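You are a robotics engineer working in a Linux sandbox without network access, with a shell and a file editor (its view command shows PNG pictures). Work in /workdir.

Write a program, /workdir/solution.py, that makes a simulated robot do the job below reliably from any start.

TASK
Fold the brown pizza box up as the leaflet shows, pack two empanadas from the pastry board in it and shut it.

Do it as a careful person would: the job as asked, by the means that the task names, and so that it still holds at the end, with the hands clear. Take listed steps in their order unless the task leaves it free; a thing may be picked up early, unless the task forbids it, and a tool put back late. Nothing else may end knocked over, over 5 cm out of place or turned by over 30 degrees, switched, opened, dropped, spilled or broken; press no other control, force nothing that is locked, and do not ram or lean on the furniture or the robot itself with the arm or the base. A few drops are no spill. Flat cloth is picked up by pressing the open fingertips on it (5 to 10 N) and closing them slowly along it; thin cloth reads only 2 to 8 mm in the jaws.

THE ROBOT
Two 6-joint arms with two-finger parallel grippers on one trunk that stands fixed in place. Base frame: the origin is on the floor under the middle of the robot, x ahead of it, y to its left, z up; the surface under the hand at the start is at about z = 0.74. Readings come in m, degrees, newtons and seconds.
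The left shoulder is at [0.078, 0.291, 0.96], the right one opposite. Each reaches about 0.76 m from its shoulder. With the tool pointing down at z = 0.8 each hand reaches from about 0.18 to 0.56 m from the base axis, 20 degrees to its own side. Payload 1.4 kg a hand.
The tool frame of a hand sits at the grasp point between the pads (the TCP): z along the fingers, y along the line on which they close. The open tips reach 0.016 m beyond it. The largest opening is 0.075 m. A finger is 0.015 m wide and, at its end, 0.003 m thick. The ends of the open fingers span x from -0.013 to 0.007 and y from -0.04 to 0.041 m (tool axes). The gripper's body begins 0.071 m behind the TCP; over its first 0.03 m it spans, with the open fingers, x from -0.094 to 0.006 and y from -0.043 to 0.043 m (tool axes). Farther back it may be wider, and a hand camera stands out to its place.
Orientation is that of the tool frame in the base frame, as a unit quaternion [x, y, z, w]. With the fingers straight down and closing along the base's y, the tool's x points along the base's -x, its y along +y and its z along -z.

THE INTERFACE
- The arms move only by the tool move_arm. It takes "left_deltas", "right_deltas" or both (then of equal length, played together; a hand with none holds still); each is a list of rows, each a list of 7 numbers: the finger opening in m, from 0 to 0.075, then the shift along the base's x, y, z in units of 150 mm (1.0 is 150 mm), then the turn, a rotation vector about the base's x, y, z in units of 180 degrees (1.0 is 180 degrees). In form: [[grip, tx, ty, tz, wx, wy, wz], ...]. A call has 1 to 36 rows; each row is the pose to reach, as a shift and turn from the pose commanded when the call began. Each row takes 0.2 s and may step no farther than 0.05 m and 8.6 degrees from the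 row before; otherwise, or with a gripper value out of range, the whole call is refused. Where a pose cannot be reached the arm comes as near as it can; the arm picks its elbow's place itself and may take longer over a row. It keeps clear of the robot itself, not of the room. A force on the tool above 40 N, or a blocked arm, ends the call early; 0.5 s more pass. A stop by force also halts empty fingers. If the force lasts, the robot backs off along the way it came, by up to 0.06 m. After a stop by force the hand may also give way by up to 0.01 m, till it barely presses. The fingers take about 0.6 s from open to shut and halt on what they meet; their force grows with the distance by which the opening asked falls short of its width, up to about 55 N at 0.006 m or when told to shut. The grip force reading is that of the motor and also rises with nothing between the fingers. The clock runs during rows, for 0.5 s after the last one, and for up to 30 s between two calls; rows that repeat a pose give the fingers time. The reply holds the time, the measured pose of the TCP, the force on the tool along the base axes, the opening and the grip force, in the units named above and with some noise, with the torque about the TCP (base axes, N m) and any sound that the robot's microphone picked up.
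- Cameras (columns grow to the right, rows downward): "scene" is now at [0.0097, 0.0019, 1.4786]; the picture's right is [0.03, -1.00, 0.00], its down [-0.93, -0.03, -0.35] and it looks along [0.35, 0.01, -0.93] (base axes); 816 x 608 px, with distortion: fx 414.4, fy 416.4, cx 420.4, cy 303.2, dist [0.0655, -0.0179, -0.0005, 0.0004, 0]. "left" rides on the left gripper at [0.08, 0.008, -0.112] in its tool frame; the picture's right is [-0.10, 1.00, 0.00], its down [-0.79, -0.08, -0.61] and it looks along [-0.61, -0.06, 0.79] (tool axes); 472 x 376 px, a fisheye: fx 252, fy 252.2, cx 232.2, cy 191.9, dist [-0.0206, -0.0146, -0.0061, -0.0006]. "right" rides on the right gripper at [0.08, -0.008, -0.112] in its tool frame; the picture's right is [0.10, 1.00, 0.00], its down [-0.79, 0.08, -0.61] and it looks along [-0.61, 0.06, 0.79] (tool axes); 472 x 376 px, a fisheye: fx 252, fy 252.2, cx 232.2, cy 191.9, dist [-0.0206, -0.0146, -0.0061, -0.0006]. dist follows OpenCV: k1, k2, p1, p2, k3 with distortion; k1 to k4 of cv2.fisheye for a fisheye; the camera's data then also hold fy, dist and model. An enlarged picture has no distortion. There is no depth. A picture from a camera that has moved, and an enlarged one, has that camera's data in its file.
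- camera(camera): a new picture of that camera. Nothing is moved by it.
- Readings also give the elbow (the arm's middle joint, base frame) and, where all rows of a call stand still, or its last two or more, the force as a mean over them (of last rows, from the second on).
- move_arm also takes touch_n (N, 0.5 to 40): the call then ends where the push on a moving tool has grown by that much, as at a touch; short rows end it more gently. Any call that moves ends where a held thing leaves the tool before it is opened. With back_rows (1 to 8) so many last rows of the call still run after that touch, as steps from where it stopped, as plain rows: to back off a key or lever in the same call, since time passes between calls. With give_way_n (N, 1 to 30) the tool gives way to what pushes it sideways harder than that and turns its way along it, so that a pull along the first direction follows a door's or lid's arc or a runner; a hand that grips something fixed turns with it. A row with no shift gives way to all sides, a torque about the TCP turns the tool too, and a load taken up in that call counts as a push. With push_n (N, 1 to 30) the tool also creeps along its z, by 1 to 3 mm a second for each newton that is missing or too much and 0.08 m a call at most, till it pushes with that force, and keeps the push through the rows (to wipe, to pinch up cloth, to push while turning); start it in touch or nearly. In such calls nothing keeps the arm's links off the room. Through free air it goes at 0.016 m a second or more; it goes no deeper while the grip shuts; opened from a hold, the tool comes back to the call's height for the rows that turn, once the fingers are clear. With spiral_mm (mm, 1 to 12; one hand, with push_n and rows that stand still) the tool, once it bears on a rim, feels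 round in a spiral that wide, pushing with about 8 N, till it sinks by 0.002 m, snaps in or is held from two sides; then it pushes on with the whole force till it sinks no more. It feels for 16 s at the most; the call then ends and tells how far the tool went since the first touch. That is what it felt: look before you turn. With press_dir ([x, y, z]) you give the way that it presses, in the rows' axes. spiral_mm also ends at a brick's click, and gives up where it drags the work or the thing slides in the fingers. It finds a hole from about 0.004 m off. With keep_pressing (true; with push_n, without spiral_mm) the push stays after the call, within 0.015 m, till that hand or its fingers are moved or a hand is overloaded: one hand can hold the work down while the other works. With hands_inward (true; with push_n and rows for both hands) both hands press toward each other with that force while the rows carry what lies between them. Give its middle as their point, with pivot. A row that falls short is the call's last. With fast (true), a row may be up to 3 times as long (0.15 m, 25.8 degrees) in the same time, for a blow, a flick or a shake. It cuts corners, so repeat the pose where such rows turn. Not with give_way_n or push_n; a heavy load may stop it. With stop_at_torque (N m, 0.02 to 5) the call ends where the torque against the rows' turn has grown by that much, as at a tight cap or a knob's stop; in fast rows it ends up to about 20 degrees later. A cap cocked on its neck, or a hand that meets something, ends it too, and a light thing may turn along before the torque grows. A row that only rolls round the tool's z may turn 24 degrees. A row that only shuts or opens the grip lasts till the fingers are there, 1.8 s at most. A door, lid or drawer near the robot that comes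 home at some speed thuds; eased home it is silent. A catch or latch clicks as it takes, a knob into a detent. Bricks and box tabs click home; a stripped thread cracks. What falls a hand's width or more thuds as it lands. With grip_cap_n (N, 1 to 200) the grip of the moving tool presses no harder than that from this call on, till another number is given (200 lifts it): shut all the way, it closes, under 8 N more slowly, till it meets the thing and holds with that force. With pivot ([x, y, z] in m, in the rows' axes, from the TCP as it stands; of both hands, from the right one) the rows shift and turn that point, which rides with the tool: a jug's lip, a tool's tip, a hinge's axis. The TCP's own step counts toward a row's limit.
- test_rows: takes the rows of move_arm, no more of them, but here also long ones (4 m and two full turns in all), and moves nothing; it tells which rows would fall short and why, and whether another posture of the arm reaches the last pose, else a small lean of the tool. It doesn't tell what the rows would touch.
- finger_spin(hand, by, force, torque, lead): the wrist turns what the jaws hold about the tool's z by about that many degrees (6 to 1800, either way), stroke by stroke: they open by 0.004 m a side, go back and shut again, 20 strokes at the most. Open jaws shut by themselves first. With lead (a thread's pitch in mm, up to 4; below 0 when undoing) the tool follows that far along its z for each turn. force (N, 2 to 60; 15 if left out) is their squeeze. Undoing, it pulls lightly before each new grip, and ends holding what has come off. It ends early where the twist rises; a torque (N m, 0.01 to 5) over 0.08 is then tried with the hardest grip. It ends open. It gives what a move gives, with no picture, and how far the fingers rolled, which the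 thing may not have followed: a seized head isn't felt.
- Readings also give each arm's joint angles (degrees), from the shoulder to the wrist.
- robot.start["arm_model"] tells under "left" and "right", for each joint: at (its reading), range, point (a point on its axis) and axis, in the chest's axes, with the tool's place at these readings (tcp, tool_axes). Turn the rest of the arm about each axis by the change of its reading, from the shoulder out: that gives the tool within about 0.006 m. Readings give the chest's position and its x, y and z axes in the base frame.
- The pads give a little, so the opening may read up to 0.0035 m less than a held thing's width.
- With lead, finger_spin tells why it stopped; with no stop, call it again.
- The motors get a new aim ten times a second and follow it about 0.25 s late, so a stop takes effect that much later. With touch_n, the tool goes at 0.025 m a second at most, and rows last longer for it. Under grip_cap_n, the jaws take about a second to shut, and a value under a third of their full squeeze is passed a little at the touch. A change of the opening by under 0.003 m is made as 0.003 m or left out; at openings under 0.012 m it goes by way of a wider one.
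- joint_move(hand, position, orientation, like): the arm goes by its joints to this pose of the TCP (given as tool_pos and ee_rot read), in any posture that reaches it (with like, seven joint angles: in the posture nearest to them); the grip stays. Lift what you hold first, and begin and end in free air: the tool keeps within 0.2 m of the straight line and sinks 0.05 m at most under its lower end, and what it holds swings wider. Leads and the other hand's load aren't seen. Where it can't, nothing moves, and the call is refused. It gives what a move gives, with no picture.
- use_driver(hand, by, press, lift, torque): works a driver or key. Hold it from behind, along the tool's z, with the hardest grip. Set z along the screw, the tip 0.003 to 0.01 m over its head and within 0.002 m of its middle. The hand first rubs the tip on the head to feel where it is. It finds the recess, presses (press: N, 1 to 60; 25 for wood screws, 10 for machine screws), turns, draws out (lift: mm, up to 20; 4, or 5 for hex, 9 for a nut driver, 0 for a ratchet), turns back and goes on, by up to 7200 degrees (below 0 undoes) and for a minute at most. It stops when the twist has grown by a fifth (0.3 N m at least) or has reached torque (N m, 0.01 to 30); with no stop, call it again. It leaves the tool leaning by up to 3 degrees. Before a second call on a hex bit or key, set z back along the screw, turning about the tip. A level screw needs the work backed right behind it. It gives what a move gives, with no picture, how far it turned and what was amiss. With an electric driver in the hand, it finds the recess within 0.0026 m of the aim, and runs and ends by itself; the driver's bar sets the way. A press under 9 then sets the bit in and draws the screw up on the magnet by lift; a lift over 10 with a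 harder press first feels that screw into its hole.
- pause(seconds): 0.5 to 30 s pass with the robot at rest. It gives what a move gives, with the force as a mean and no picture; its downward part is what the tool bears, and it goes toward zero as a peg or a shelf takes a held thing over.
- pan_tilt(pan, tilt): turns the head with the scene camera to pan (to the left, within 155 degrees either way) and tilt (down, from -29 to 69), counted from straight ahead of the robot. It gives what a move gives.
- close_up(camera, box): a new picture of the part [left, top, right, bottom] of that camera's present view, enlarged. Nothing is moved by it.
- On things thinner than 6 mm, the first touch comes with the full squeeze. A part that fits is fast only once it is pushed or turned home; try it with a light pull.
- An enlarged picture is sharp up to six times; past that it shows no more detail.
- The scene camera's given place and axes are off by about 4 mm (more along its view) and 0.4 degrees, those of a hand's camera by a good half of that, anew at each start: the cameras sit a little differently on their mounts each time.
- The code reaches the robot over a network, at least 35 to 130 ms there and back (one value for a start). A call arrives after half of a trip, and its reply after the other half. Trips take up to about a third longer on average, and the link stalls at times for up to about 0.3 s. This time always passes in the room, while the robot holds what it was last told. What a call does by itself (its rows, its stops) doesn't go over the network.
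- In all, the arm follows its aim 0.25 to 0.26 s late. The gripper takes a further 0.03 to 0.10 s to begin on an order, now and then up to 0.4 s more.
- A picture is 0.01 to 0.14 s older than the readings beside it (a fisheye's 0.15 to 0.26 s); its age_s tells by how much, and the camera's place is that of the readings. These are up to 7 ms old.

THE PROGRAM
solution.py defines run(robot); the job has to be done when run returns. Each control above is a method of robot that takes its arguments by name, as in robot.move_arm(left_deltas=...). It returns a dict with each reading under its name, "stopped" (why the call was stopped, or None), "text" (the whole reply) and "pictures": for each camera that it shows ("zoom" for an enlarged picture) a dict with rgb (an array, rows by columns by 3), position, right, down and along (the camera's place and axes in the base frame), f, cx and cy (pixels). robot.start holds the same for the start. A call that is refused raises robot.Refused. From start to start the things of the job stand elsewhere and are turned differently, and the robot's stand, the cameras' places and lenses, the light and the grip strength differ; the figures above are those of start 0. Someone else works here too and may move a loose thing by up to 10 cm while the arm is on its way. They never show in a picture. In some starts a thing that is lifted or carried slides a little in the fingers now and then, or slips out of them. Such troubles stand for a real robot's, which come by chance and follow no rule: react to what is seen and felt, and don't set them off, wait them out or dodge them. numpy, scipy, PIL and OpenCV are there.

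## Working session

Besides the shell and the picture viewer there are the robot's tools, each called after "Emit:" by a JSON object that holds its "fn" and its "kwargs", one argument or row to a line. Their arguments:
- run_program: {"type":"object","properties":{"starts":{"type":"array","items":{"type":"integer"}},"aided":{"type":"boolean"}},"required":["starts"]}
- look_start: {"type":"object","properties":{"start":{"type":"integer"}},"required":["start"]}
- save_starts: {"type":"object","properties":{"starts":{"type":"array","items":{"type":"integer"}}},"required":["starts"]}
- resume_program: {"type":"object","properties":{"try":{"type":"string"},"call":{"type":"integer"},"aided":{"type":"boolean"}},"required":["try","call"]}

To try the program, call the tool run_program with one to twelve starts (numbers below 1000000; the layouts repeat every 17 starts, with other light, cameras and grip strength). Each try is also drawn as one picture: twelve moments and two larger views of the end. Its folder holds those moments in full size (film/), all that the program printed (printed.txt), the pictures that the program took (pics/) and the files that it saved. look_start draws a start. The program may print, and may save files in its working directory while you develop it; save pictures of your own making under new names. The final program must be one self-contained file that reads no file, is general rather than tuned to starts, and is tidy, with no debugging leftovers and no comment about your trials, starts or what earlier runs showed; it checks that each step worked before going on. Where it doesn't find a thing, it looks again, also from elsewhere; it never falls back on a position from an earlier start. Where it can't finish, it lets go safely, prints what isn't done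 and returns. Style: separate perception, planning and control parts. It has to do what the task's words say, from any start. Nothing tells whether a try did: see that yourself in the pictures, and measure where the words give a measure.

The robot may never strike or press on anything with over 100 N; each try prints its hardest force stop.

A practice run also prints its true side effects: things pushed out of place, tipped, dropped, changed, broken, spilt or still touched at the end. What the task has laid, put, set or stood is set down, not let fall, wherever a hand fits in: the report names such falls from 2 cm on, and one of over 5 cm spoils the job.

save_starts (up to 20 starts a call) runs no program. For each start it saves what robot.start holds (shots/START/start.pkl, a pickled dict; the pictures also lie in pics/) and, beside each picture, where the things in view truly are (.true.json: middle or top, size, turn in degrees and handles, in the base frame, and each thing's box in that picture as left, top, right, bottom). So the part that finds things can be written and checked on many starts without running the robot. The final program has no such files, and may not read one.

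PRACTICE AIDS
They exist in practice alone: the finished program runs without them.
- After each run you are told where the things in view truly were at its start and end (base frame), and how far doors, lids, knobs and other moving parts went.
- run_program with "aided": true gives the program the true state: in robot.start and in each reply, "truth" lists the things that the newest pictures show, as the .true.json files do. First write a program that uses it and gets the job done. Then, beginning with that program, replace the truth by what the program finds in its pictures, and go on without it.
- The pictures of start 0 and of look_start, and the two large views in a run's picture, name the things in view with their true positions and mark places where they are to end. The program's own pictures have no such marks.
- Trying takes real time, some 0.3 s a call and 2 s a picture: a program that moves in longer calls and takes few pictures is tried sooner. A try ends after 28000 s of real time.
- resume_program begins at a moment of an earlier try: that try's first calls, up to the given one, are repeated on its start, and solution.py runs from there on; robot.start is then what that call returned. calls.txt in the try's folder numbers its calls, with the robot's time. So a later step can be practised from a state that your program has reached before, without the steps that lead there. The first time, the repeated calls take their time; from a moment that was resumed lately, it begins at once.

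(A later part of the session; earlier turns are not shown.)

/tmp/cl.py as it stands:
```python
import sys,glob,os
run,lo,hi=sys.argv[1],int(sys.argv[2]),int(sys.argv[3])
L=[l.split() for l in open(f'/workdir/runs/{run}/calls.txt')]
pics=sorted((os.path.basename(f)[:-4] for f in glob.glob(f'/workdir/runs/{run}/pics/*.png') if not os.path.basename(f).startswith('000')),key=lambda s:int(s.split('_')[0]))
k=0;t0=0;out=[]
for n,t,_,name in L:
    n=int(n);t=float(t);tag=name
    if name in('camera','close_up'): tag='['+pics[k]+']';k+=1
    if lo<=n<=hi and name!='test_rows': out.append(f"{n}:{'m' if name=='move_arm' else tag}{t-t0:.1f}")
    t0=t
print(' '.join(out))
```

View /workdir/pics/s.png

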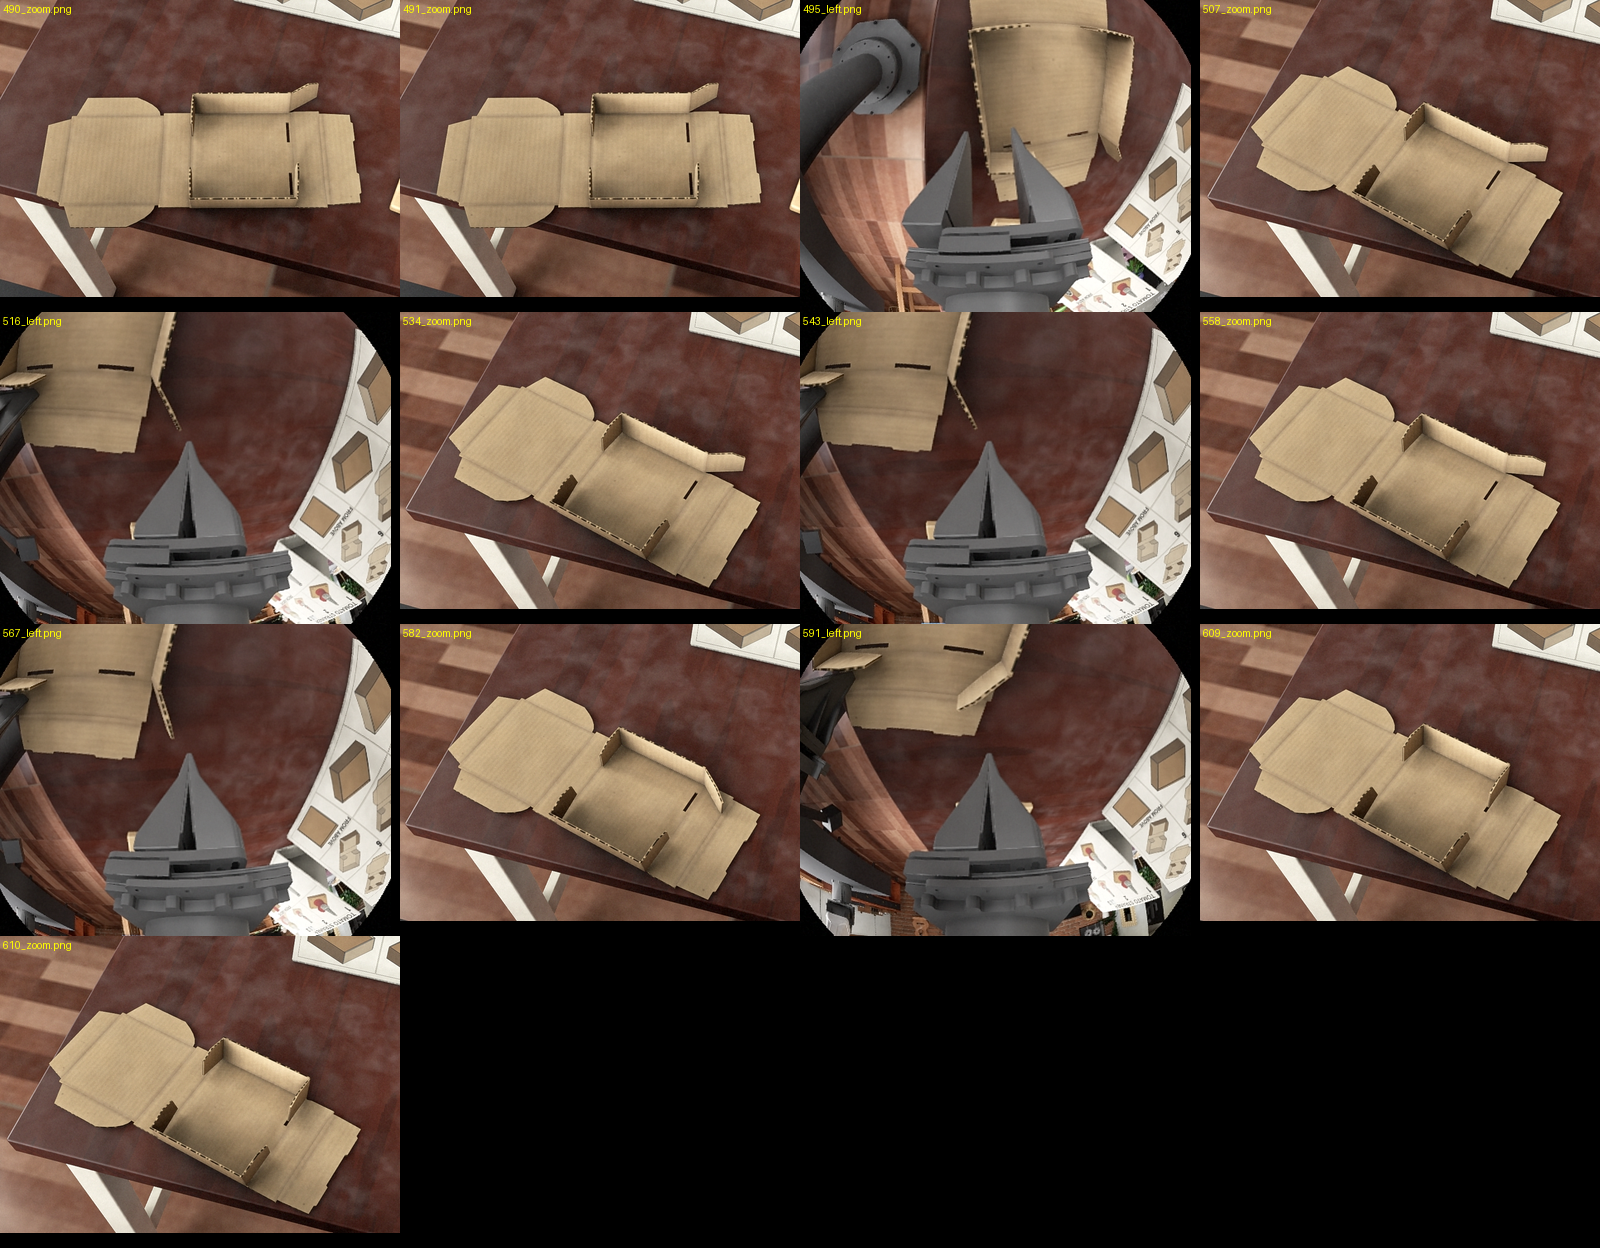

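```bash
cd /workdir && grep -n "^class \|^def " src/e_strokes.py && sed -n 1,330p src/e_strokes.py
```

```text
7:def leaning(lean):
12:class Stroke:
69:class Peer(Stroke):
76:class Hold(Stroke):
92:class Drag(Stroke):
151:class Tow(Stroke):
169:class FlapStroke(Stroke):
192:class Pinch(FlapStroke):
222:class FirstLift(Pinch):
259:class Curl(Pinch):
316:class Sweep(FlapStroke):
394:class EarFold(Stroke):
427:class Straighten(FlapStroke):
443:class FrontWall(Stroke):
584:class RaiseLid(Stroke):
619:class SetWing(RaiseLid):
633:class Carrying(Stroke):
644:class Place(Carrying):
664:class Fetch(Carrying):
714:class Rake(Fetch):
733:class LidPush(Stroke):
789:class Tuck(Stroke):


# ---------------------------------------------------------------------------------------
# Control: the strokes of one hand
# ---------------------------------------------------------------------------------------

def leaning(lean):
    """The rotation that leans an upright thing's top toward (u, v) by so many degrees."""
    return from_rotvec(np.radians([-lean[1], lean[0], 0]))


class Stroke:
    """What one hand does, held with its camera at a bearing from u and its top leaning toward (u, v).

    `keys` are the poses by which the planner judges it; the hand is brought to `hover` before `run`.
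    """

    touches = ()        # the panels that the fingers may meet above their tips
    at_food = False
    clearance = 0.8     # from the other panels

    def __init__(self, hand, box, camera, lean, cost, **details):
        self.hand, self.box, self.camera, self.lean, self.cost = hand, box, camera, np.array(lean, float), cost
        self.__dict__.update(details)

    @property
    def stance(self):
        return type(self), self.hand, round(self.camera / 20), *np.round(self.lean / 8)

    def hover(self):
        return self.keys()[0]

    def axes(self, tilt=(0, 0)):
        return self.box.axes @ leaning(tilt) @ leaning(self.lean) @ turn(Z, self.camera - 180) @ DOWN

    def tip(self, axes, opening, finger):
        """From the TCP to the end of the finger that lies toward `finger` (u, v), or to between the two."""
        side = 0 if finger is None else np.sign(self.box.axes[:, :2] @ finger @ axes[:, 1])
        return axes @ (TIP + side * opening / 2 * Y)

    def at(self, place, opening=0.0, finger=None, force=(0, 0, 0), rows=0, tilt=(0, 0), grip=None, folds=None,
           torque=(0, 0, 0)):
        """The aim that has that fingertip at a place on the box and pushing with `force`."""
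        axes = self.axes(tilt)
        tip, force = self.tip(axes, opening, finger), self.box.axes @ force
        return Aim(self.box.point(place) - tip, axes, opening if grip is None else grip,
                   np.r_[force, cross(tip, force) + self.box.axes @ torque], rows, folds and self.box.folded(folds))

    def bearable(self, bot, wanted, extra=0):
        """As much of that downward press, and of the extra, as the hand can keep up; it already presses."""
        arm = bot.arms[self.hand]
        return np.clip(LASTING_FORCE - arm.force - arm.aim.wrench[2], wanted - 6, wanted + extra)

    def where(self, bot, finger=None):
        arm = bot.arms[self.hand]
        pose = arm.pose
        return self.box.local(pose.tcp + self.tip(pose.axes, arm.opening, finger))

    def go(self, bot, *aims, **options):
        kept = bot.move({self.hand: aims}, **options)
        note_move(bot, self)
        return kept

    def rise(self, bot, by, **options):
        arm = bot.arms[self.hand]
        self.go(bot, Aim(arm.aim.tcp + arm.headroom(by) * Z, arm.aim.axes, arm.aim.opening), **options)


class Peer(Stroke):
    """Holds the hand's camera over a place."""

    def keys(self):
        return [self.at(self.place, WIDEST)]


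class Hold(Stroke):
    """Presses the box down at a spot with the shut fingers."""

    clearance = 4

    def hover(self):
        return self.at((*self.spot, 80))

    def keys(self):
        return [self.at((*self.spot, CARD), force=(0, 0, -share * self.force), rows=rows)
                for share, rows in ((2 / 3, 2), (1, 1))]

    def run(self, bot):
        self.go(bot, self.at((*self.spot, 11)), self.at((*self.spot, CARD), rows=2), *self.keys())


class Drag(Stroke):
    """One of the two hands that slide the box through the places of `way` under their shut fingers."""

    SLIDING = 0.45      # the card's friction on the table
    level = CARD        # the card's height as this hand feels it

    def on(self, box, up=0, force=(0, 0, 0), rows=0):
        """The hand leans toward its shoulder as far as it must to reach."""
        reach = box.local(self.shoulder)[:2] - self.spot
        toward = reach / norm(reach)
        lean = self.lean + toward * max(0, (norm(reach) - 470) / 4.3 - self.lean @ toward)
        there = Stroke(self.hand, box, self.camera, lean, 0)
        aim = there.at((*self.spot, self.level + up), force=force @ box.axes, rows=rows)
        return replace(aim, box=box)

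    def force(self, box, goal):
        """This hand's press, harder if it has the longer way, and its share of the friction under the two panels."""
        spots = np.array([(*self.spot, 0), (*self.partner, 0)])
        feet = np.vstack([spots + 85 * X, spots - 85 * X])
        ways = goal.point(feet) - box.point(feet)
        lengths = np.linalg.norm(ways[:2] + ways[2:], axis=1) + 0.1
        presses = 6 + 8 * lengths / lengths.max()
        directions = ways / np.maximum(np.linalg.norm(ways, axis=1, keepdims=True), 1)
        frictions = self.SLIDING / 2 * directions * np.tile(presses, 2)[:, None]
        torque = np.cross(box.point(feet) - box.point(spots.mean(0)), frictions).sum(0)
        apart = box.axes @ (spots[0] - spots[1])
        return frictions.sum(0) / 2 + cross(torque, apart) / norm(apart) ** 2 - presses[0] * Z

    def keys(self):
        way = [self.box, *self.way]
        return [self.on(self.box, 72),
                *(self.on(box, force=self.force(*leg)) for leg in zip(way, way[1:]) for box in leg),
                self.on(way[-1], 72)]

    def toward(self, box, goal):
        steps = [box.placed(*place) for place in np.linspace(box.place, goal.place, 2 + int(box.way_to(goal) / 14))]
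        aims = [self.on(b, force=self.force(a, b), rows=1) for a, b in zip(steps, steps[1:])]
        return [self.on(box, force=self.force(*steps[:2]), rows=2), *aims]

    def felt_box(self, bot, partner):
        (a, b), (felt_a, felt_b) = (self.spot, partner.spot), (self.where(bot)[:2], partner.where(bot)[:2])
        turned = np.angle(complex(*(felt_a - felt_b)) / complex(*(a - b)), deg=True)
        origin = (felt_a + felt_b) / 2 - turn(Z, turned)[:2, :2] @ (a + b) / 2
        return self.box.placed(*self.box.point((*origin, 0))[:2], self.box.yaw + turned)

    def run(self, bot, partner):
        both, box = (self, partner), self.box
        bot.move({drag.hand: [drag.on(box, 20), drag.on(box, rows=3), drag.on(box, force=-13 * Z, rows=3)]
                  for drag in both})
        for drag in both:
            drag.spot, drag.level = drag.where(bot)[:2], drag.where(bot)[2]
        for goal in self.way:
            bot.move({drag.hand: drag.toward(box, goal) for drag in both})
            box, self.level, partner.level = self.felt_box(bot, partner), self.where(bot)[2], partner.where(bot)[2]
            note("   drag", goal.place, box.place, round(self.level), round(partner.level), _place(), self.spot, partner.spot)
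        bot.move({drag.hand: [drag.on(box, force=-6 * Z, rows=3), drag.on(box, 1, rows=2), drag.on(box, 72)]
                  for drag in both})


class Tow(Stroke):
    """Takes the box by the wall that stands at `spot` through the places of `way`."""

    def on_wall(self, box, z, opening, rows=0):
        aim = Stroke(self.hand, box, self.camera, self.lean, 0).at((*self.spot, z), opening, rows=rows)
        return replace(aim, box=box)

    def keys(self):
        return [self.on_wall(self.box, 85, 30), *(self.on_wall(box, 24, 30) for box in (self.box, *self.way)),
                self.on_wall(self.way[-1], 85, 30)]

    def run(self, bot):
        self.go(bot, self.on_wall(self.box, 24, 30))
        self.go(bot, self.on_wall(self.box, 24, SHUT, 8), cap=12)
        self.go(bot, *(self.on_wall(box, 24, SHUT) for box in self.way), speed=80, spin=15)
        self.go(bot, self.on_wall(self.way[-1], 24, 30, 4), self.on_wall(self.way[-1], 85, 30), cap=NO_CAP)


class FlapStroke(Stroke):
    """A stroke across the crease of `panel`, `aside` from its middle; x counts outward from the crease."""

    def __init__(self, *stance, panel, aside):
        super().__init__(*stance)
        self.panel, self.touches = panel, (panel, "wall top") if panel == "inner wall" else (panel,)
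        self.outward, self.length = PANELS[panel].outward[:2], PANELS[panel].length
        self.crease = PANELS[panel].hinge[:2] + aside * np.abs(self.outward[::-1])
        self.slid = 0.0     # how much farther out the crease is felt than it was seen

    @property
    def angle(self):
        return max(self.box.angles[self.panel], 0)

    def across(self, x, z, force=(0, 0), **details):
        return self.at((*self.crease + self.outward * (x + self.slid), z),
                       force=(*self.outward * force[0], force[1]), **details)

    def felt(self, bot, finger=None):
        place = self.where(bot, finger)
        return (place[:2] - self.crease) @ self.outward - self.slid, place[2]


class Pinch(FlapStroke):
    """One finger presses the card `inset` behind the crease; the other one closes on the flap's edge."""

    def pressing(self, inset, z, roll, opening, rows=0, force=0, grip=None, share=0, pull=0):
        """`share` is the part of the force that the outer finger bears; `pull` draws that finger against the edge."""
        return self.across(-inset, z, (-pull, -force), opening=opening, finger=-self.outward, rows=rows, grip=grip,
                           tilt=-roll * self.outward, torque=share * opening * cross(Z, (*self.outward, 0)))

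    def underside(self, inset, angle, radius):
        """A point of the flap as seen from the pressing fingertip."""
        c, s = cos_sin(angle)
        return np.array([inset + radius * c + CARD / 2 * s, radius * s - CARD / 2 * (c + 1)])

    def roll_for(self, inset, angle, overlap=0):
        """The roll at which the closing finger reaches `overlap` past the flap's edge."""
        x, z = self.underside(inset, angle, self.length)
        return np.degrees(atan2(z, x) - asin(min(1, overlap / np.hypot(x, z))))

    def opening_for(self, inset, angle, roll):
        c, s = cos_sin(roll)
        x, z = self.underside(inset, angle, np.linspace(0, self.length, 90))
        return max((x * c + z * s)[np.r_[(z * c > x * s)[:-1], True]])

    def take_bearings(self, bot, angle):
        """With the edge between the fingers: the true inset."""
        inset = bot.arms[self.hand].opening + 0.7 - self.underside(0, angle, self.length)[0]
        self.slid += inset + self.felt(bot, -self.outward)[0]
        return inset


class FirstLift(Pinch):
    """Takes a flat flap by its edge and rolls the hand, so that the flap stays a little off the table."""

    PRESS, PULL, SPAN = 27, 4, 64

    def keys(self):
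        inset = 69 - self.length
        return [self.pressing(inset, 70, 0, WIDEST), self.pressing(inset - 11, CARD, -3, WIDEST, force=self.PRESS),
                self.pressing(inset - 11, CARD, 26, WIDEST, force=self.PRESS)]

    def run(self, bot):
        inset, span = 69 - self.length, self.SPAN
        self.go(bot, self.pressing(inset, 10 + self.length * cos_sin(self.angle)[1], -2.5, WIDEST))
        bot.settle(self.hand, 2)
        # Pressing lightly, the inner finger draws the card up to the outer one, which stands on the table.
        self.go(bot, self.pressing(inset, CARD, -2.5, WIDEST, 2),
                self.pressing(inset, CARD, -2.5, WIDEST, 3, 12, share=5),
                self.pressing(inset - WIDEST + span, CARD, -2.7, span, 3, 12, share=5))
        inset, press = self.take_bearings(bot, self.angle), self.bearable(bot, self.PRESS)
        self.go(bot, self.pressing(inset, CARD, -2.7, span, 4, press, share=5))
        press = self.bearable(bot, press, extra=6)
        self.go(bot, self.pressing(inset, CARD, -2.7, span, 2, press, share=5),
                self.pressing(inset, CARD, -2.7, span, 5, press, SHUT, 5), cap=8)
        if bot.arms[self.hand].opening < self.length + 5:
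            raise Setback("the fingers missed the edge")
        inset, aims = self.take_bearings(bot, self.angle), []
        top = max(angle for angle in range(20, 51) if self.roll_for(inset, angle) <= 26)
        for angle, force in zip(np.linspace(3, top, 6), np.linspace(press, min(press, self.PRESS) - 5, 6)):
            roll = self.roll_for(inset, angle)
            aims.append(self.pressing(inset, CARD, roll, self.opening_for(inset, angle, roll), 1, force, SHUT,
                                      pull=self.PULL))
        self.go(bot, *aims, cap=23)
        self.go(bot, self.pressing(inset, CARD, roll, WIDEST, 3, 16),
                self.pressing(inset, CARD, 0.6 * roll, WIDEST, 2, 10), self.pressing(inset, 9, 0.3 * roll, WIDEST, 2),
                self.pressing(inset, 70, 0, WIDEST), cap=NO_CAP)


class Curl(Pinch):
    """Bends a lifted flap further; a wing is then laid right over, so that it stays square."""

    PRESS = 26

    @property
    def inset(self):
        return min(42, 68 - self.underside(0, self.angle, self.length)[0])

    def keys(self):
        return [self.pressing(self.inset, 70, 0, WIDEST),
                *(self.pressing(self.inset, CARD, roll, WIDEST, force=self.PRESS) for roll in (-2, 25))]

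    def run(self, bot):
        inset, edge = self.inset, self.underside(0, self.angle, self.length)[1]
        self.go(bot, self.pressing(inset, edge + 14, -2, WIDEST))
        bot.settle(self.hand)
        self.go(bot, *(self.pressing(inset, z, -2, WIDEST, rows, force)
                       for z, rows, force in ((8, 4, 0), (1, 2, 0), (1, 2, 2), (CARD, 2, 12))))
        press = self.bearable(bot, self.PRESS)
        self.go(bot, self.pressing(inset, CARD, -2, WIDEST, 2, press))
        if self.angle < 60:
            self.go(bot, self.pressing(inset, CARD, -2, WIDEST, 1, press, 50),
                    self.pressing(inset, CARD, 0, 69, 7, press, 50), cap=5)
            inset = self.take_bearings(bot, self.angle + 6)
            top, aims = max(angle for angle in range(10, 97) if self.roll_for(inset, angle, edge + 1) < 25), []
            for angle in np.linspace(self.angle + 6, top, 7)[1:]:
                roll = self.roll_for(inset, angle, edge + 1)
                opening = self.opening_for(inset, angle, roll)
                aims.append(self.pressing(inset, CARD, roll, opening, 2, press, opening - 4))
            self.go(bot, *aims, cap=7)
            if top < 82 or self.panel == "flap":
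                self.go(bot, self.pressing(inset, CARD, roll, 72, 3, press),
                        self.pressing(inset, CARD, 10, WIDEST, 2, press / 2), self.pressing(inset, 12, 0, WIDEST, 2),
                        self.pressing(inset, 75, 0, WIDEST), cap=NO_CAP)
                return
        else:
            self.go(bot, self.pressing(inset, CARD, 22, 62, 5, press))
        self.lay_over(bot, inset, press)

    def lay_over(self, bot, inset, press):
        aims = []
        for angle in (110, 125, 140, 155, 176):
            x, z = self.underside(inset, angle, 21)
            roll = min(22, np.degrees(atan2(z, x)))
            opening = self.opening_for(inset, angle, roll)
            aims.append(self.pressing(inset, CARD, roll, opening, 3, press))
        self.go(bot, *aims, cap=10)
        aims = []
        for angle in (160, 135, 120, 105, 90, 72):      # let back gently, or it springs too far
            x, z = self.underside(0, angle, 25 if aims else 21)
            aims.append(self.across(x, z + CARD, opening=34 if aims else opening, finger=self.outward, rows=3,
                                    tilt=-5 * self.outward))
        self.go(bot, *aims)
        self.rise(bot, 55, cap=NO_CAP)


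class Sweep(FlapStroke):
    """The shut fingers catch a lifted side, raise it and press it well over, so that it stays upright."""

    FLEX = 0.1      # the hand reads lower than it is by so many mm for each newton

    def __init__(self, *stance, **details):
        super().__init__(*stance, **details)
        self.touches += tuple(name for name in PANELS if PANELS[name].parent == self.panel)
        self.radius, self.peak = 0.72 * self.length, 153 if self.angle > 70 else 149

    @staticmethod
    def push(angle, inward, onward):
        c, s = cos_sin(angle)
        return -inward * c - onward * s, -inward * s + onward * c
```

```bash
cd /workdir && cp solution.py solution_131_final.py && sed -n 330,442p src/e_strokes.py; cat > solution.py <<'E'
import json
def run(robot):
    open('x.txt','w').write('dev')
    print(robot.start["text"][:1800])
    for c in ("left","right","scene"):
        robot.camera(camera=c)
    raise SystemError("stub")
E
```

```text
    def at_edge(self, angle, under, force, rows):
        c, s = cos_sin(angle)
        return self.across(self.length * c + 4, self.length * s - under, force, rows=rows)

    def on_arc(self, angle, force, rows=0):
        c, s = cos_sin(angle)
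        return self.across(self.radius * c + 3 * s, 2 + self.radius * s - 2 * c,
                           self.push(max(angle - 8, 78), 0, force), rows=rows)

    def keys(self):
        return [self.across(self.length + 14, 75), self.across(self.length + 14, 2), self.at_edge(45, 11, (-8, -1), 0),
                self.on_arc(110, 6), self.on_arc(142, 6), self.across(-28, 18, (-7, -20)), self.across(16, 80)]

    def reached(self, bot, force=0):
        x, z = self.felt(bot)
        if x < 15 and np.hypot(x, z) > self.length + 6:
            raise Setback("the fingers slipped off the side")
        return np.degrees(acos(min(1, (x - 4) / self.length)) if x > 4 else atan2(z + self.FLEX * force - 3, x - 3))

    def run(self, bot):
        self.catch_edge(bot)
        self.swing_over(bot)
        for force in (8, 11, 14, 17, 20):
            self.go(bot, self.across(-28.4, 18.3, (-min(0.55 * force, 7), -force), rows=3))
            if self.reached(bot, force) > self.peak:
                break
        r = self.radius
        self.go(bot, self.across(-0.7 * r, 0.8 * r, (0, -1), rows=2), self.across(-0.3 * r, r, rows=3),
                self.across(14, r, rows=3))

    def catch_edge(self, bot):
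        x, z = self.length * np.array(cos_sin(self.angle))
        under = min(max(z, 6), 11)
        z = max(z - under, 0)
        self.go(bot, self.across(x + 14, z + 9))
        bot.settle(self.hand, 1)
        self.go(bot, self.across(x + 14, z, (0, -1.5), rows=3), self.across(x + 3, z, (-2.5, -1.5), rows=3),
                self.across(x + 3, z, (-6 if self.angle < 25 else -2.5, 0), rows=3))
        if self.angle < 25 and self.felt(bot)[0] < x - 16:
            raise Setback("the fingers slid over the edge")
        for angles in ((22, 34), (46, 58)):
            if angles[-1] > self.angle + 4:
                self.go(bot, *(self.at_edge(angle, under, self.push(angle, 6 * min(1, (85 - angle) / 45), 2.8), 2)
                               for angle in angles if angle > self.angle + 4))
        for force in (3.3, 5, 6.5, 8) if self.angle < 66 else ():
            self.go(bot, self.at_edge(70, under, (-force, -1), 3))
            if self.reached(bot) > 52:
                break

    def swing_over(self, bot):
        force, goal = 3.9, None
        for _ in range(8):
            angle = self.reached(bot)
            if goal:    # what the hand still lags tells how much force was missing
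                stiffness = 0.17 + 0.33 * cos_sin(angle)[0] ** 2
                force = np.clip(force + 0.6 * np.radians(goal - angle) * self.radius * stiffness, 1, 6.5)
            if angle > 124:
                return self.go(bot, *[self.on_arc(142, force + 1, 3)] * 2)
            goal = min(angle + 26, 134)
            self.go(bot, self.on_arc(goal, force, 3))
        raise Setback("the side does not go over")


class EarFold(Stroke):
    """The shut fingers swing an ear in, low at its foot, and on till it nearly lies along its side.

    The hand turns along with the ear, by at most `swivel` to either side of its bearing.
    """

    def __init__(self, *stance, side, end, swivel):
        super().__init__(*stance)
        self.side, self.ear, self.swivel = side + " side", f"{side} {end} ear", swivel
        self.signs = np.array([SIDES[side], 1 if end == "back" else -1])
        self.first = min(self.box.angles[self.ear] - 18, 50)

    def behind(self, angle, z=11, scoop=14, rows=2):
        c, s = cos_sin(angle)
        along, onward = self.signs * (-s, c), self.signs * (-c, -s)
        place = self.signs * (HALF_U, SIDE_V) + (PANELS[self.ear].length - 13) * along - 4 * onward
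        camera = self.camera + np.clip(self.signs.prod() * (angle - 90), -self.swivel, self.swivel)
        return Stroke(self.hand, self.box, camera, self.lean, 0).at(
            (*place, z), force=(*onward * (angle > max(0, self.first)), 0), rows=rows, tilt=-scoop * onward,
            folds={self.ear: max(angle, self.first + 18) + 4, self.side: 88})

    def keys(self):
        return [self.behind(self.first, 85, 0, 0), *map(self.behind, (self.first, 20, 55, 90, 130, 168)),
                self.behind(65, 85, 0, 0)]

    def run(self, bot):
        self.go(bot, self.behind(self.first, rows=0))
        bot.settle(self.hand, 1)
        self.go(bot, *map(self.behind, np.linspace(self.first, 90, 7)[1:]))
        self.go(bot, *map(self.behind, np.linspace(90, 168, 5)[1:]))
        self.go(bot, *map(self.behind, (145, 120, 95, 75)), self.behind(65, 85, 0, 0))


class Straighten(FlapStroke):
    """Pushes a side that has sagged back upright."""

    def __init__(self, *stance, **details):
        super().__init__(*stance, **details)
        self.touches = ()

    def keys(self):
        upright = {self.panel: 92}
        return [self.across(34, 80), self.across(30, 32), self.across(4, 32, (-3, 0), folds=upright)]

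    def run(self, bot):
        self.go(bot, self.across(30, 32), self.across(4.5, 32, rows=3), self.across(1.5, 32, (-3, 0), rows=3))
        self.go(bot, self.across(5.5, 32, rows=3), self.across(18, 34, rows=3), self.across(18, 85))
```

```bash
cd /workdir && cat src/f_planning.py; grep -n "class Shape" -A75 src/c_kinematics.py
```

```text
# ---------------------------------------------------------------------------------------
# Planning: how to hold the hands, how to get them there, and where the box has to lie
# ---------------------------------------------------------------------------------------

def stances(cameras, leans_u, leans_v):
    """All (camera, lean, cost); the first value of each list is the best one."""
    return [(camera, (u, v), abs(camera - cameras[0]) / 60 + np.hypot(u - leans_u[0], v - leans_v[0]) / 20)
            for camera in cameras for u in leans_u for v in leans_v if np.hypot(u, v) <= 46]


def level_stances(cameras, leans):
    """Stances that keep both fingertips at one height: they lean toward the camera's side, or away."""
    return [(camera, lean * np.array(cos_sin(camera)), 0.3 * i + abs(lean - leans[0]) / 15)
            for i, camera in enumerate(cameras) for lean in leans]


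def holders(hand, box, spots, force):
    sign = 1 if hand == "left" else -1
    cameras = (135, 90, 180, 240) if hand == "left" else (230, 120, 180, 270, 320)
    return [Hold(hand, box, camera, lean, cost + 0.3 * i, spot=spot, force=force) for i, spot in enumerate(spots)
            for camera, lean, cost in stances(cameras, (0, -20, 15), (10 * sign, 25 * sign))]


class Planner:
    """`spare` is 1 for wider margins: when planning ahead, for a box that may end up a little off, or when wary."""

    IDEAL = np.array([385, 90, 8])      # the x, y and yaw at which the box is best within both arms' reach
    PLACES = np.array(list(itertools.product(range(250, 500, 15), range(-30, 241, 30), range(-25, 56, 10))))
    PARK = {"left": (260, 450, 980), "right": (260, -450, 980)}

    def __init__(self, arms):
        self.arms, self.surroundings = arms, None
        self.wary = False       # whether the last plan turned out to be too tight

    def shapes(self, stroke, spare):
        """The arm at each of the stroke's keys, as it will be and as it is commanded; None if one won't do."""
        arm, keys = self.arms[stroke.hand], stroke.keys()
        aims, postures = [stroke.hover(), *keys] if type(stroke).hover is not Stroke.hover else keys, []
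        for aim in aims:
            q = arm.chain.joints(aim.tcp, aim.axes)
            postures.append(q)
            if not (arm.allows(q, 4 + 2 * spare) and arm.allows(arm.pushing(q, aim.wrench), 2 + 2 * spare)):
                return None
        shapes = []
        for aim, q in zip(aims, postures):
            shape, asked = both = arm.shapes(q, aim.opening, aim.wrench)
            if (min(shape.trunk_gap + 8, asked.trunk_gap) < 8 * spare
                    or not self.surroundings.clear_of(shape.hand, 8 + 6 * spare, stroke.at_food)
                    or not self.surroundings.on_table(shape.hand, 5 * spare)
                    or (aim.box or stroke.box).distance(shape.above_tips, stroke.touches) < stroke.clearance):
                return None
            shapes.append(both)
        return shapes[-len(keys):]

    def choose(self, teams, spare=0):
        """The cheapest strokes, one for each role of a team, that reach and keep clear of everything."""
        spare = max(spare, self.wary)
        shapes = lru_cache(None)(lambda stroke: self.shapes(stroke, spare))
        teams = [team for team in teams if all(any(map(shapes, role)) for role in team)]
        choices = sorted((strokes for team in teams for strokes in itertools.product(*team)),
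                         key=lambda strokes: sum(stroke.cost for stroke in strokes))
        best, widest = None, 10 + 4 * spare
        for strokes in itertools.islice((strokes for strokes in choices if all(map(shapes, strokes))), 400):
            if len(strokes) == 1:
                return strokes
            first, second = map(shapes, strokes)
            gap = np.inf
            for a, b in reversed(list(itertools.zip_longest(first, second, fillvalue=second[-1]))):
                gap = min(gap, *(p.gap(q) for p, q in zip(a, b)))
                if gap < widest:
                    break
            if gap >= 18:
                return strokes
            if gap > widest:
                best, widest = strokes, gap
        return best

    def route(self, hand, aim, box):
        """Goals that take a hand, which is already clear of the box, to an aim."""
        arm, still = self.arms[hand], self.arms[other(hand)]
        still = still.shapes(*still.goal)
        start, end = arm.goal[0], arm.chain.joints(aim.tcp, aim.axes)
        if not arm.allows(end, 1.5):
            raise NoWay(f"the {hand} hand cannot reach")

        def moved(q, up=0, swing=0, back=0):
            linkage = arm.chain.linkage(q + swing * np.radians(25 if hand == "left" else -25) * np.eye(6)[0])
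            return np.clip(arm.chain.joints(linkage.tcp + up * Z - back * X, linkage.axes),
                           *(arm.chain.limits + [0.1, -0.1]).T + arm.offsets)

        def room(q):
            shape, asked = arm.shapes(q, max(aim.opening, arm.opening))
            return np.array([min(shape.gap(still[0]), asked.gap(still[1])) - 20, box.distance(shape.hand) - 15,
                             min(shape.trunk_gap + 8, asked.trunk_gap),
                             shape.hand[:, 2].min() - box.origin[2] - 55,
                             -9 * sum(not self.surroundings.clear_of(shape.hand, margin)
                                      for margin in (8, 4) if self.surroundings)])

        middle, needed, best = (start + end) / 2, np.minimum(np.minimum(room(start), room(end)), 0), (-np.inf, None)
        for vias in ([], [moved(middle, 70)], [moved(end, 60)], [moved(start, 80), moved(end, 80)], [moved(end, 0, 1)],
                     [moved(start, 0, 1), moved(end, 0, 1)], [moved(start, 80, 1), moved(end, 80, 1)],
                     [moved(start, 30, back=70)], [moved(end, 30, back=70)],
                     [moved(start, 80, back=90), moved(end, 80)], [moved(start, 80), moved(end, 80, back=90)],
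                     [moved(start, 150), moved(end, 150)], [moved(start, 150, 1), moved(end, 150)]):
            path = []
            for a, b in zip([start, *vias], [*vias, end]):
                length = norm(arm.chain.linkage(b).tcp - arm.chain.linkage(a).tcp)
                rows = 1 + int(max(length / 36, np.abs(b - a).max() / 0.11))
                path += [a + t * (b - a) for t in (easing(rows) if b is end else np.arange(1, rows + 1) / rows)]
            best = max(best, (min((room(q) - needed).min() for q in path), path), key=lambda pair: pair[0])
            if best[0] > -3:
                break
        note("route", hand, round(best[0]), len(best[1])) if best[0] <= -3 else None
        if best[0] < -10:
            raise NoWay(f"no free way for the {hand} hand")
        return [(q, aim.opening, NO_WRENCH) for q in best[1]]

    def lies_free(self, box, margin, overhang):
        """Whether the box's floor is on the known table, and all of the box clear of other things."""
        corners = box.corners()
        rim = np.vstack([np.linspace(c, np.roll(c, 1, 0), 8).reshape(-1, 3) for c in corners.values()])
        return (self.surroundings.on_table(corners["floor"], margin - overhang)
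                and self.surroundings.clear_of(rim, margin))

    def way(self, box, goal):
        """The strokes that move the box to the goal."""
        (x, y, yaw), (goal_x, goal_y, goal_yaw) = box.place, goal.place
        for via in ([], [box.placed(goal_x, goal_y, yaw)], [box.placed(x, y, goal_yaw)], [box.placed(x, goal_y, yaw)]):
            way = [box, *via, goal]
            if all(self.lies_free(box.placed(*a.place + t * (b.place - a.place)), 0, overhang=25)
                   for a, b in zip(way, way[1:]) for t in (0.25, 0.5, 0.75, 1)):
                strokes = self.choose(self.movers(box, way[1:]))
                if strokes:
                    return strokes
        return None

    def movers(self, box, way):
        """A wall that stands is a handle; else two hands press on panels that lie flat."""
        tows = []
        if box.angles["inner wall"] > 80:
            tows += [Tow("right", box, *stance, way=way, spot=(0, FrontWall.MIDDLE), touches=FrontWall.touches)
                     for stance in level_stances((180,), (10, 0, 22, 32))]
        for side, sign in SIDES.items():
            sag = 90 - box.angles[side + " side"]
            if sag < 22:
                tows += [Tow(hand, box, camera, lean + (sign * sag, 0), cost + 1, way=way,
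                             spot=(sign * (HALF_U + 0.4 * sag), 0), touches=(side + " side",))
                         for hand, cameras in zip(HANDS, ((90, 270), (270, 90)))
                         for camera, lean, cost in level_stances(cameras, (0, 12, 25, -10))]
        teams = [(tows,)]
        for i, spots in enumerate([(170, -145), (170, -98), (98, -98), (160, -30), (35, -98), (200, 20)]):
            if all(abs(v) < HALF_V or box.angles[wall] < 6 for v, wall in zip(spots, ("back wall", "front wall"))):
                teams.append([[Drag(hand, box, camera, lean, cost + 3 + i / 3, way=way, spot=(0, v),
                                    partner=(0, partner), shoulder=self.arms[hand].chain.base)
                               for camera, lean, cost in stances(180 - sign * np.array([90, 45, 0]), (0, 15),
                                                                 sign * np.array([15, 30]))]
                              for hand, sign, v, partner in zip(HANDS, (1, -1), spots, spots[::-1])])
        return teams

    def relocation(self, box, needs):
        """The strokes that bring the box to where the longest run of the coming needs can be met.

        A need is a function that gives the teams for a box, and the creases' angles at that time.
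        """
        weights = np.array([1, 0.7, 2.5])
        costs = (np.linalg.norm((self.PLACES - self.IDEAL) * weights, axis=1)
                 + 0.4 * np.linalg.norm((self.PLACES - box.place) * weights, axis=1))
        for spare, overhang, shortest in ((1, 0, 10), (0, 25, 10), (0, 25, 0)):
            best, most, patience = None, 0, 120
            for place in self.PLACES[np.argsort(costs)]:
                goal = box.placed(*place)

                def met(index):
                    teams, angles = needs[index]
                    state = goal.folded(angles)
                    return self.lies_free(state, 8 + 6 * spare, overhang) and self.choose(teams(state), spare)

                if box.way_to(goal) < shortest or not self.lies_free(goal, 8, overhang):
                    continue
                strokes = all(map(met, range(most, -1, -1))) and self.way(box, goal)
                if strokes:
                    best, most = strokes, next((i for i in range(most + 1, len(needs)) if not met(i)), len(needs))
                patience -= bool(best)
                if most == len(needs) or not patience:
                    break
            if best:
                note("relocation", best, best[0].way[-1].place, "spare", spare, "serves", most, "of", len(needs))
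                return best
        return None
102:class Shape:
103-    """An arm in one posture: points on its hand, and balls that cover its links and motors."""
104-
105-    RADII = np.r_[[38] * 6, 60, [36] * 6, 48, 41, 36, 36, 41, 31, 31]
106-
107-    def __init__(self, linkage, opening):
108-        self.linkage = linkage
109-        finger = FINGER + (0, max(opening, 0) / 2, 0)
110-        finger[:, 1] = np.minimum(finger[:, 1], 60 + 0.2 * finger[:, 0])
111-        self.local = np.vstack([finger, finger * (1, -1, 1), PALM, CAMERA])
112-        self.hand = self.local @ linkage.axes.T + linkage.tcp
113-
114-    @cached_property
115-    def balls(self):
116-        (_, shoulder, elbow, pitch, wrist, _), axes = self.linkage.joint_points, self.linkage.joint_axes
117-        bulge = cross(pitch - elbow, axes[1]) / norm(pitch - elbow)
118-        return np.vstack([np.linspace(shoulder, elbow, 7), np.linspace(elbow + 45 * bulge, pitch + 12 * bulge, 8)[1:-1],
119-                          np.linspace(pitch, wrist, 3), wrist + np.outer((35, 64), axes[4]),
120-                          wrist - np.outer((30, 55), axes[5])])
121-
122-    @cached_property
123-    def tree(self):
124-        return cKDTree(self.hand)
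125-
126-    @property
127-    def above_tips(self):
128-        return self.hand[self.local[:, 2] < TIP[2] - 14]
129-
130-    @property
131-    def trunk_gap(self):
132-        """How far the hand and wrist are from the robot's trunk and from the arm's own shoulder."""
133-        x, _, z = np.vstack([self.hand, self.balls[-7:]]).T
134-        front, bottom, top = np.array(TRUNK).T[:, :, None]
135-        beside = np.maximum(np.maximum(bottom - z, z - top), 0)
136-        gaps = np.where(beside > 0, np.hypot(np.maximum(x - front, 0), beside), x - front).min(0)
137-        shoulder = np.linalg.norm(self.hand - self.balls[:3, None], axis=2).min() - 58
138-        return min(gaps[:-7].min(), (gaps[-7:] - self.RADII[-7:]).min(), shoulder)
139-
140-    def gap(self, other):
141-        return min(self.tree.query(other.hand, distance_upper_bound=40)[0].min(),
142-                   (self.tree.query(other.balls)[0] - self.RADII).min(),
143-                   (other.tree.query(self.balls)[0] - self.RADII).min(),
144-                   (np.linalg.norm(self.balls[:, None] - other.balls, axis=2) - self.RADII[:, None] - self.RADII).min())
145-
146-    def solids(self):
147-        """Convex pieces that cover the arm: fingers and palm first."""
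148-        cuts = np.cumsum([len(FINGER), len(FINGER), len(PALM)])
149-        cube = np.array(list(itertools.product((-1.1, 1.1), repeat=3)))
150-        return np.split(self.hand, cuts) + [ball + radius * cube for ball, radius in zip(self.balls, self.RADII)]
```

Emit:
{"fn": "resume_program", "kwargs": {
  "try": "131_start227",
  "call": 481,
  "aided": true
}}

```text
start 227: the program crashed; ended at 604 s after 3 calls; force stops 1, the hardest at 103 N; side effects: empanada box front is still touched; picture: runs/132_start227/film.png
truly, at the start (base frame, m): brown pizza box middle [0.473, 0.114, 0.741], turned -34.0 degrees; empanada middle [0.475, -0.25, 0.769], turned 164.0 degrees; brown pizza box inside top [0.474, 0.116, 0.743], turned -34.0 degrees; empanada middle [0.49, -0.158, 0.769], turned 176.0 degrees; ring nut middle [0.41, -0.49, 0.75], turned 180.0 degrees; new sieve middle [0.51, -0.46, 0.786], turned -90.0 degrees; brown pizza box left lid wing middle [0.504, 0.327, 0.741], turned to 0.0 degrees (shut 90.0, open 0.0); brown pizza box left back ear middle [0.442, 0.253, 0.741], turned to 0.0 degrees (shut 90.0, open 0.0); rusty sieve middle [0.62, -0.38, 0.786], turned -90.0 degrees; scrap tray middle [0.51, -0.8, 0.755], turned -90.0 degrees; brown pizza box lid flap middle [0.629, 0.346, 0.741], turned to 0.0 degrees (shut 90.0, open 0.0); brown pizza box lid middle [0.579, 0.273, 0.741], turned to 0.0 degrees (shut 90.0, open 0.0); brown pizza box left side middle [0.387, 0.172, 0.741], turned to 0.0 degrees (shut 90.0, open 0.0); pastry board middle [0.483, -0.204, 0.747], turned 171.0 degrees; brown pizza box back wall middle [0.527, 0.196, 0.741], turned to -0.0 degrees (shut 90.0, open 0.0)
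truly, at the end (base frame, m): brown pizza box middle [0.435, 0.219, 0.742], turned -15.0 degrees; empanada middle [0.475, -0.25, 0.769], turned 164.0 degrees; brown pizza box inside top [0.435, 0.22, 0.743], turned -15.0 degrees; empanada middle [0.49, -0.158, 0.769], turned 176.0 degrees; brown pizza box right front ear middle [0.508, 0.101, 0.76], turned to -35.6 degrees (shut 90.0, open 0.0); brown pizza box left front ear middle [0.359, 0.161, 0.768], turned to 85.8 degrees (shut 90.0, open 0.0); brown pizza box front wall middle [0.41, 0.123, 0.741], turned to -0.0 degrees (shut 90.0, open 0.0); brown pizza box wall top middle [0.403, 0.099, 0.742], turned to 0.8 degrees (shut 90.0, open 0.0); brown pizza box inner wall middle [0.397, 0.076, 0.742], turned to 0.0 degrees (shut 90.0, open 0.0); brown pizza box right side middle [0.517, 0.197, 0.763], turned to 81.6 degrees (shut 90.0, open 0.0); brown pizza box left side middle [0.352, 0.24, 0.763], turned to 78.9 degrees (shut 90.0, open 0.0); brown pizza box left back ear middle [0.394, 0.306, 0.767], turned to 87.9 degrees (shut 90.0, open 0.0); brown pizza box right back ear middle [0.512, 0.275, 0.766], turned to 88.5 degrees (shut 90.0, open 0.0); brown pizza box back wall middle [0.46, 0.314, 0.742], turned to -0.0 degrees (shut 90.0, open 0.0); brown pizza box right lid wing middle [0.574, 0.383, 0.742], turned to 0.1 degrees (shut 90.0, open 0.0); pastry board middle [0.483, -0.204, 0.747], turned 171.0 degrees
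truly, parts that move: brown pizza box left lid wing turns from 90 (shut) to 0 (open) degrees: 0 at the start, 0 to 0.1 on the way, 0.1 at the end; brown pizza box left back ear turns from 90 (shut) to 0 (open) degrees: 0 at the start, -69 to 171.8 on the way, 87.9 at the end; brown pizza box lid flap turns from 90 (shut) to 0 (open) degrees: 0 at the start, 0 to 0.4 on the way, 0.4 at the end; brown pizza box lid turns from 90 (shut) to 0 (open) degrees: 0 at the start, -0.1 to 0.2 on the way, 0 at the end; brown pizza box left side turns from 90 (shut) to 0 (open) degrees: 0 at the start, 0 to 159 on the way, 78.9 at the end; brown pizza box back wall turns from 90 (shut) to 0 (open) degrees: -0 at the start, -0.7 to 0.1 on the way, -0 at the end; brown pizza box left front ear turns from 90 (shut) to 0 (open) degrees: -0 at the start, -69.1 to 166.8 on the way, 85.8 at the end; brown pizza box right lid wing turns from 90 (shut) to 0 (open) degrees: 0 at the start, 0 to 0.1 on the way, 0.1 at the end
clock: 603.8
left_tool_pos: [0.5238, 0.0901, 0.7758]
left_ee_rot: [0.643, 0.761, -0.076, 0.037]
left_contact_force: [1.1, -0.8, 0.4]
left_wrist_torque: [0.08, 0.0, 0.02]
left_opening: 0.0
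left_grip_force: 43.9
left_joint angles: [25.3, 74.1, 0.0, 32.3, 71.7, 80.5, -55.0]
left_elbow: [0.3081, 0.183, 1.0319]
right_tool_pos: [0.348, 0.1428, 0.7699]
right_ee_rot: [0.84, -0.448, 0.148, -0.269]
right_contact_force: [-2.4, -1.2, 6.1]
right_wrist_torque: [-0.33, 0.35, 0.12]
right_opening: 0.0
right_grip_force: 43.8
right_joint angles: [66.9, 51.7, 0.0, 90.0, 7.4, 108.9, -62.2]
right_elbow: [0.1489, -0.091, 1.1239]
left joints allow a turn about the tool's z of: [60.0, 0.0]
the left upper arm leant on something, up to 34 N
chest position: [-0.0002, 0.0001, 0.9599]
chest axes: [[1.0, -0.0001, 0.0002], [0.0001, 1.0, 0.0], [-0.0002, 0.0, 1.0]]
head pan, tilt: [15.1, 62.1]
hardest press of base, trunk or arm so far: 31 N
stops so far: 1, the hardest at 103 N
stopped in row 4 (right hand): the force on the tool passed its limit at 103 N (the readings are from after the stop) (forearm on the other arm); the commanded pose is now the measured one
Traceback (most recent call last):
  File "solution.py", line 7, in run
    raise SystemError("stub")
SystemError: stub
```

```bash
cd /workdir; ls runs | tail -3; python3 /tmp/cl.py 131_start225 130 430
```

```text
131_start232
131_start233
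132_start227
131:m1.6 133:m0.9 135:m0.9 137:m2.2 139:m1.4 141:m6.7 143:m2.5 145:m3.0 147:m3.8 148:[172_zoom]0.0 150:m4.0 151:[175_right]0.1 153:m2.2 155:m3.9 156:[181_left]0.0 158:m1.6 160:m1.0 162:m2.4 164:m1.3 166:m1.4 168:m1.2 170:m1.1 172:m1.2 174:m1.2 176:m1.8 178:m1.2 180:m1.1 182:m1.1 184:m1.2 186:m1.2 188:m2.3 190:m2.2 192:m3.5 194:m2.6 196:m4.1 197:[225_zoom]0.1 199:m4.0 200:[228_left]0.1 202:m1.6 204:m0.9 206:m1.0 208:m2.2 210:m1.4 212:m6.8 214:m2.1 216:m2.4 217:joint_move0.7 219:m3.9 220:joint_move0.8 221:[251_zoom]0.1 222:[252_scene]0.6 224:m4.2 225:[255_right]0.0 227:m1.4 229:m1.0 231:m1.0 233:m2.1 235:m1.4 237:m6.7 239:m2.2 241:m1.4 242:joint_move0.8 244:m4.5 245:joint_move0.8 246:[277_zoom]0.1 247:[278_scene]0.6 249:m4.2 250:[281_right]0.0 252:m1.5 254:m1.0 256:m2.1 258:m1.4 260:m6.8 262:m2.2 264:m2.9 266:m4.3 267:[299_zoom]0.1 269:m3.4 270:[302_left]0.0 272:m2.2 275:m2.6 277:m3.6 278:[311_zoom]0.0 279:[312_scene]0.6 281:m3.4 282:[315_left]0.0 284:m2.2 287:m2.5 289:m3.4 290:[323_zoom]0.0 291:[324_scene]0.6 293:m3.4 294:[327_left]0.1 296:m2.2 299:m2.4 301:m3.2 302:[335_zoom]0.0 303:[336_scene]0.6 305:m3.4 306:[339_left]0.1 308:m2.2 311:m2.3 313:m3.3 314:[347_zoom]0.1 315:[348_scene]0.6 317:m3.4 318:[351_left]0.1 320:m2.2 323:m2.3 325:m3.4 326:[359_zoom]0.0 327:[360_scene]0.6 329:m3.4 330:[363_left]0.1 332:m2.2 335:m2.6 337:m3.3 338:[371_zoom]0.1 339:[372_scene]0.7 341:m3.4 342:[375_left]0.0 344:m2.2 347:m2.4 349:m3.1 350:[383_zoom]0.1 351:[384_scene]0.6 353:m3.3 354:[387_left]0.1 356:m2.2 359:m2.4 361:m3.3 362:[395_zoom]0.1 363:[396_scene]0.6 365:m3.4 366:[399_left]0.1 368:m2.2 371:m2.3 373:m3.3 374:[407_zoom]0.1 375:[408_scene]0.6 377:m3.3 378:[411_left]0.1 380:m2.3 383:m2.6 385:m3.3 386:[419_zoom]0.1 387:[420_scene]0.6 389:m3.4 390:[423_left]0.0 392:m2.1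 395:m2.4 397:m3.4 398:[431_zoom]0.1 399:[432_scene]0.6 401:m3.5 402:[435_left]0.1 404:m2.2 407:m2.6 409:m3.6 410:[443_zoom]0.0 411:[444_scene]0.7 413:m3.3 414:[447_left]0.1 416:m2.1 419:m2.6 421:m3.3 422:[455_zoom]0.1 423:[456_scene]0.6
```

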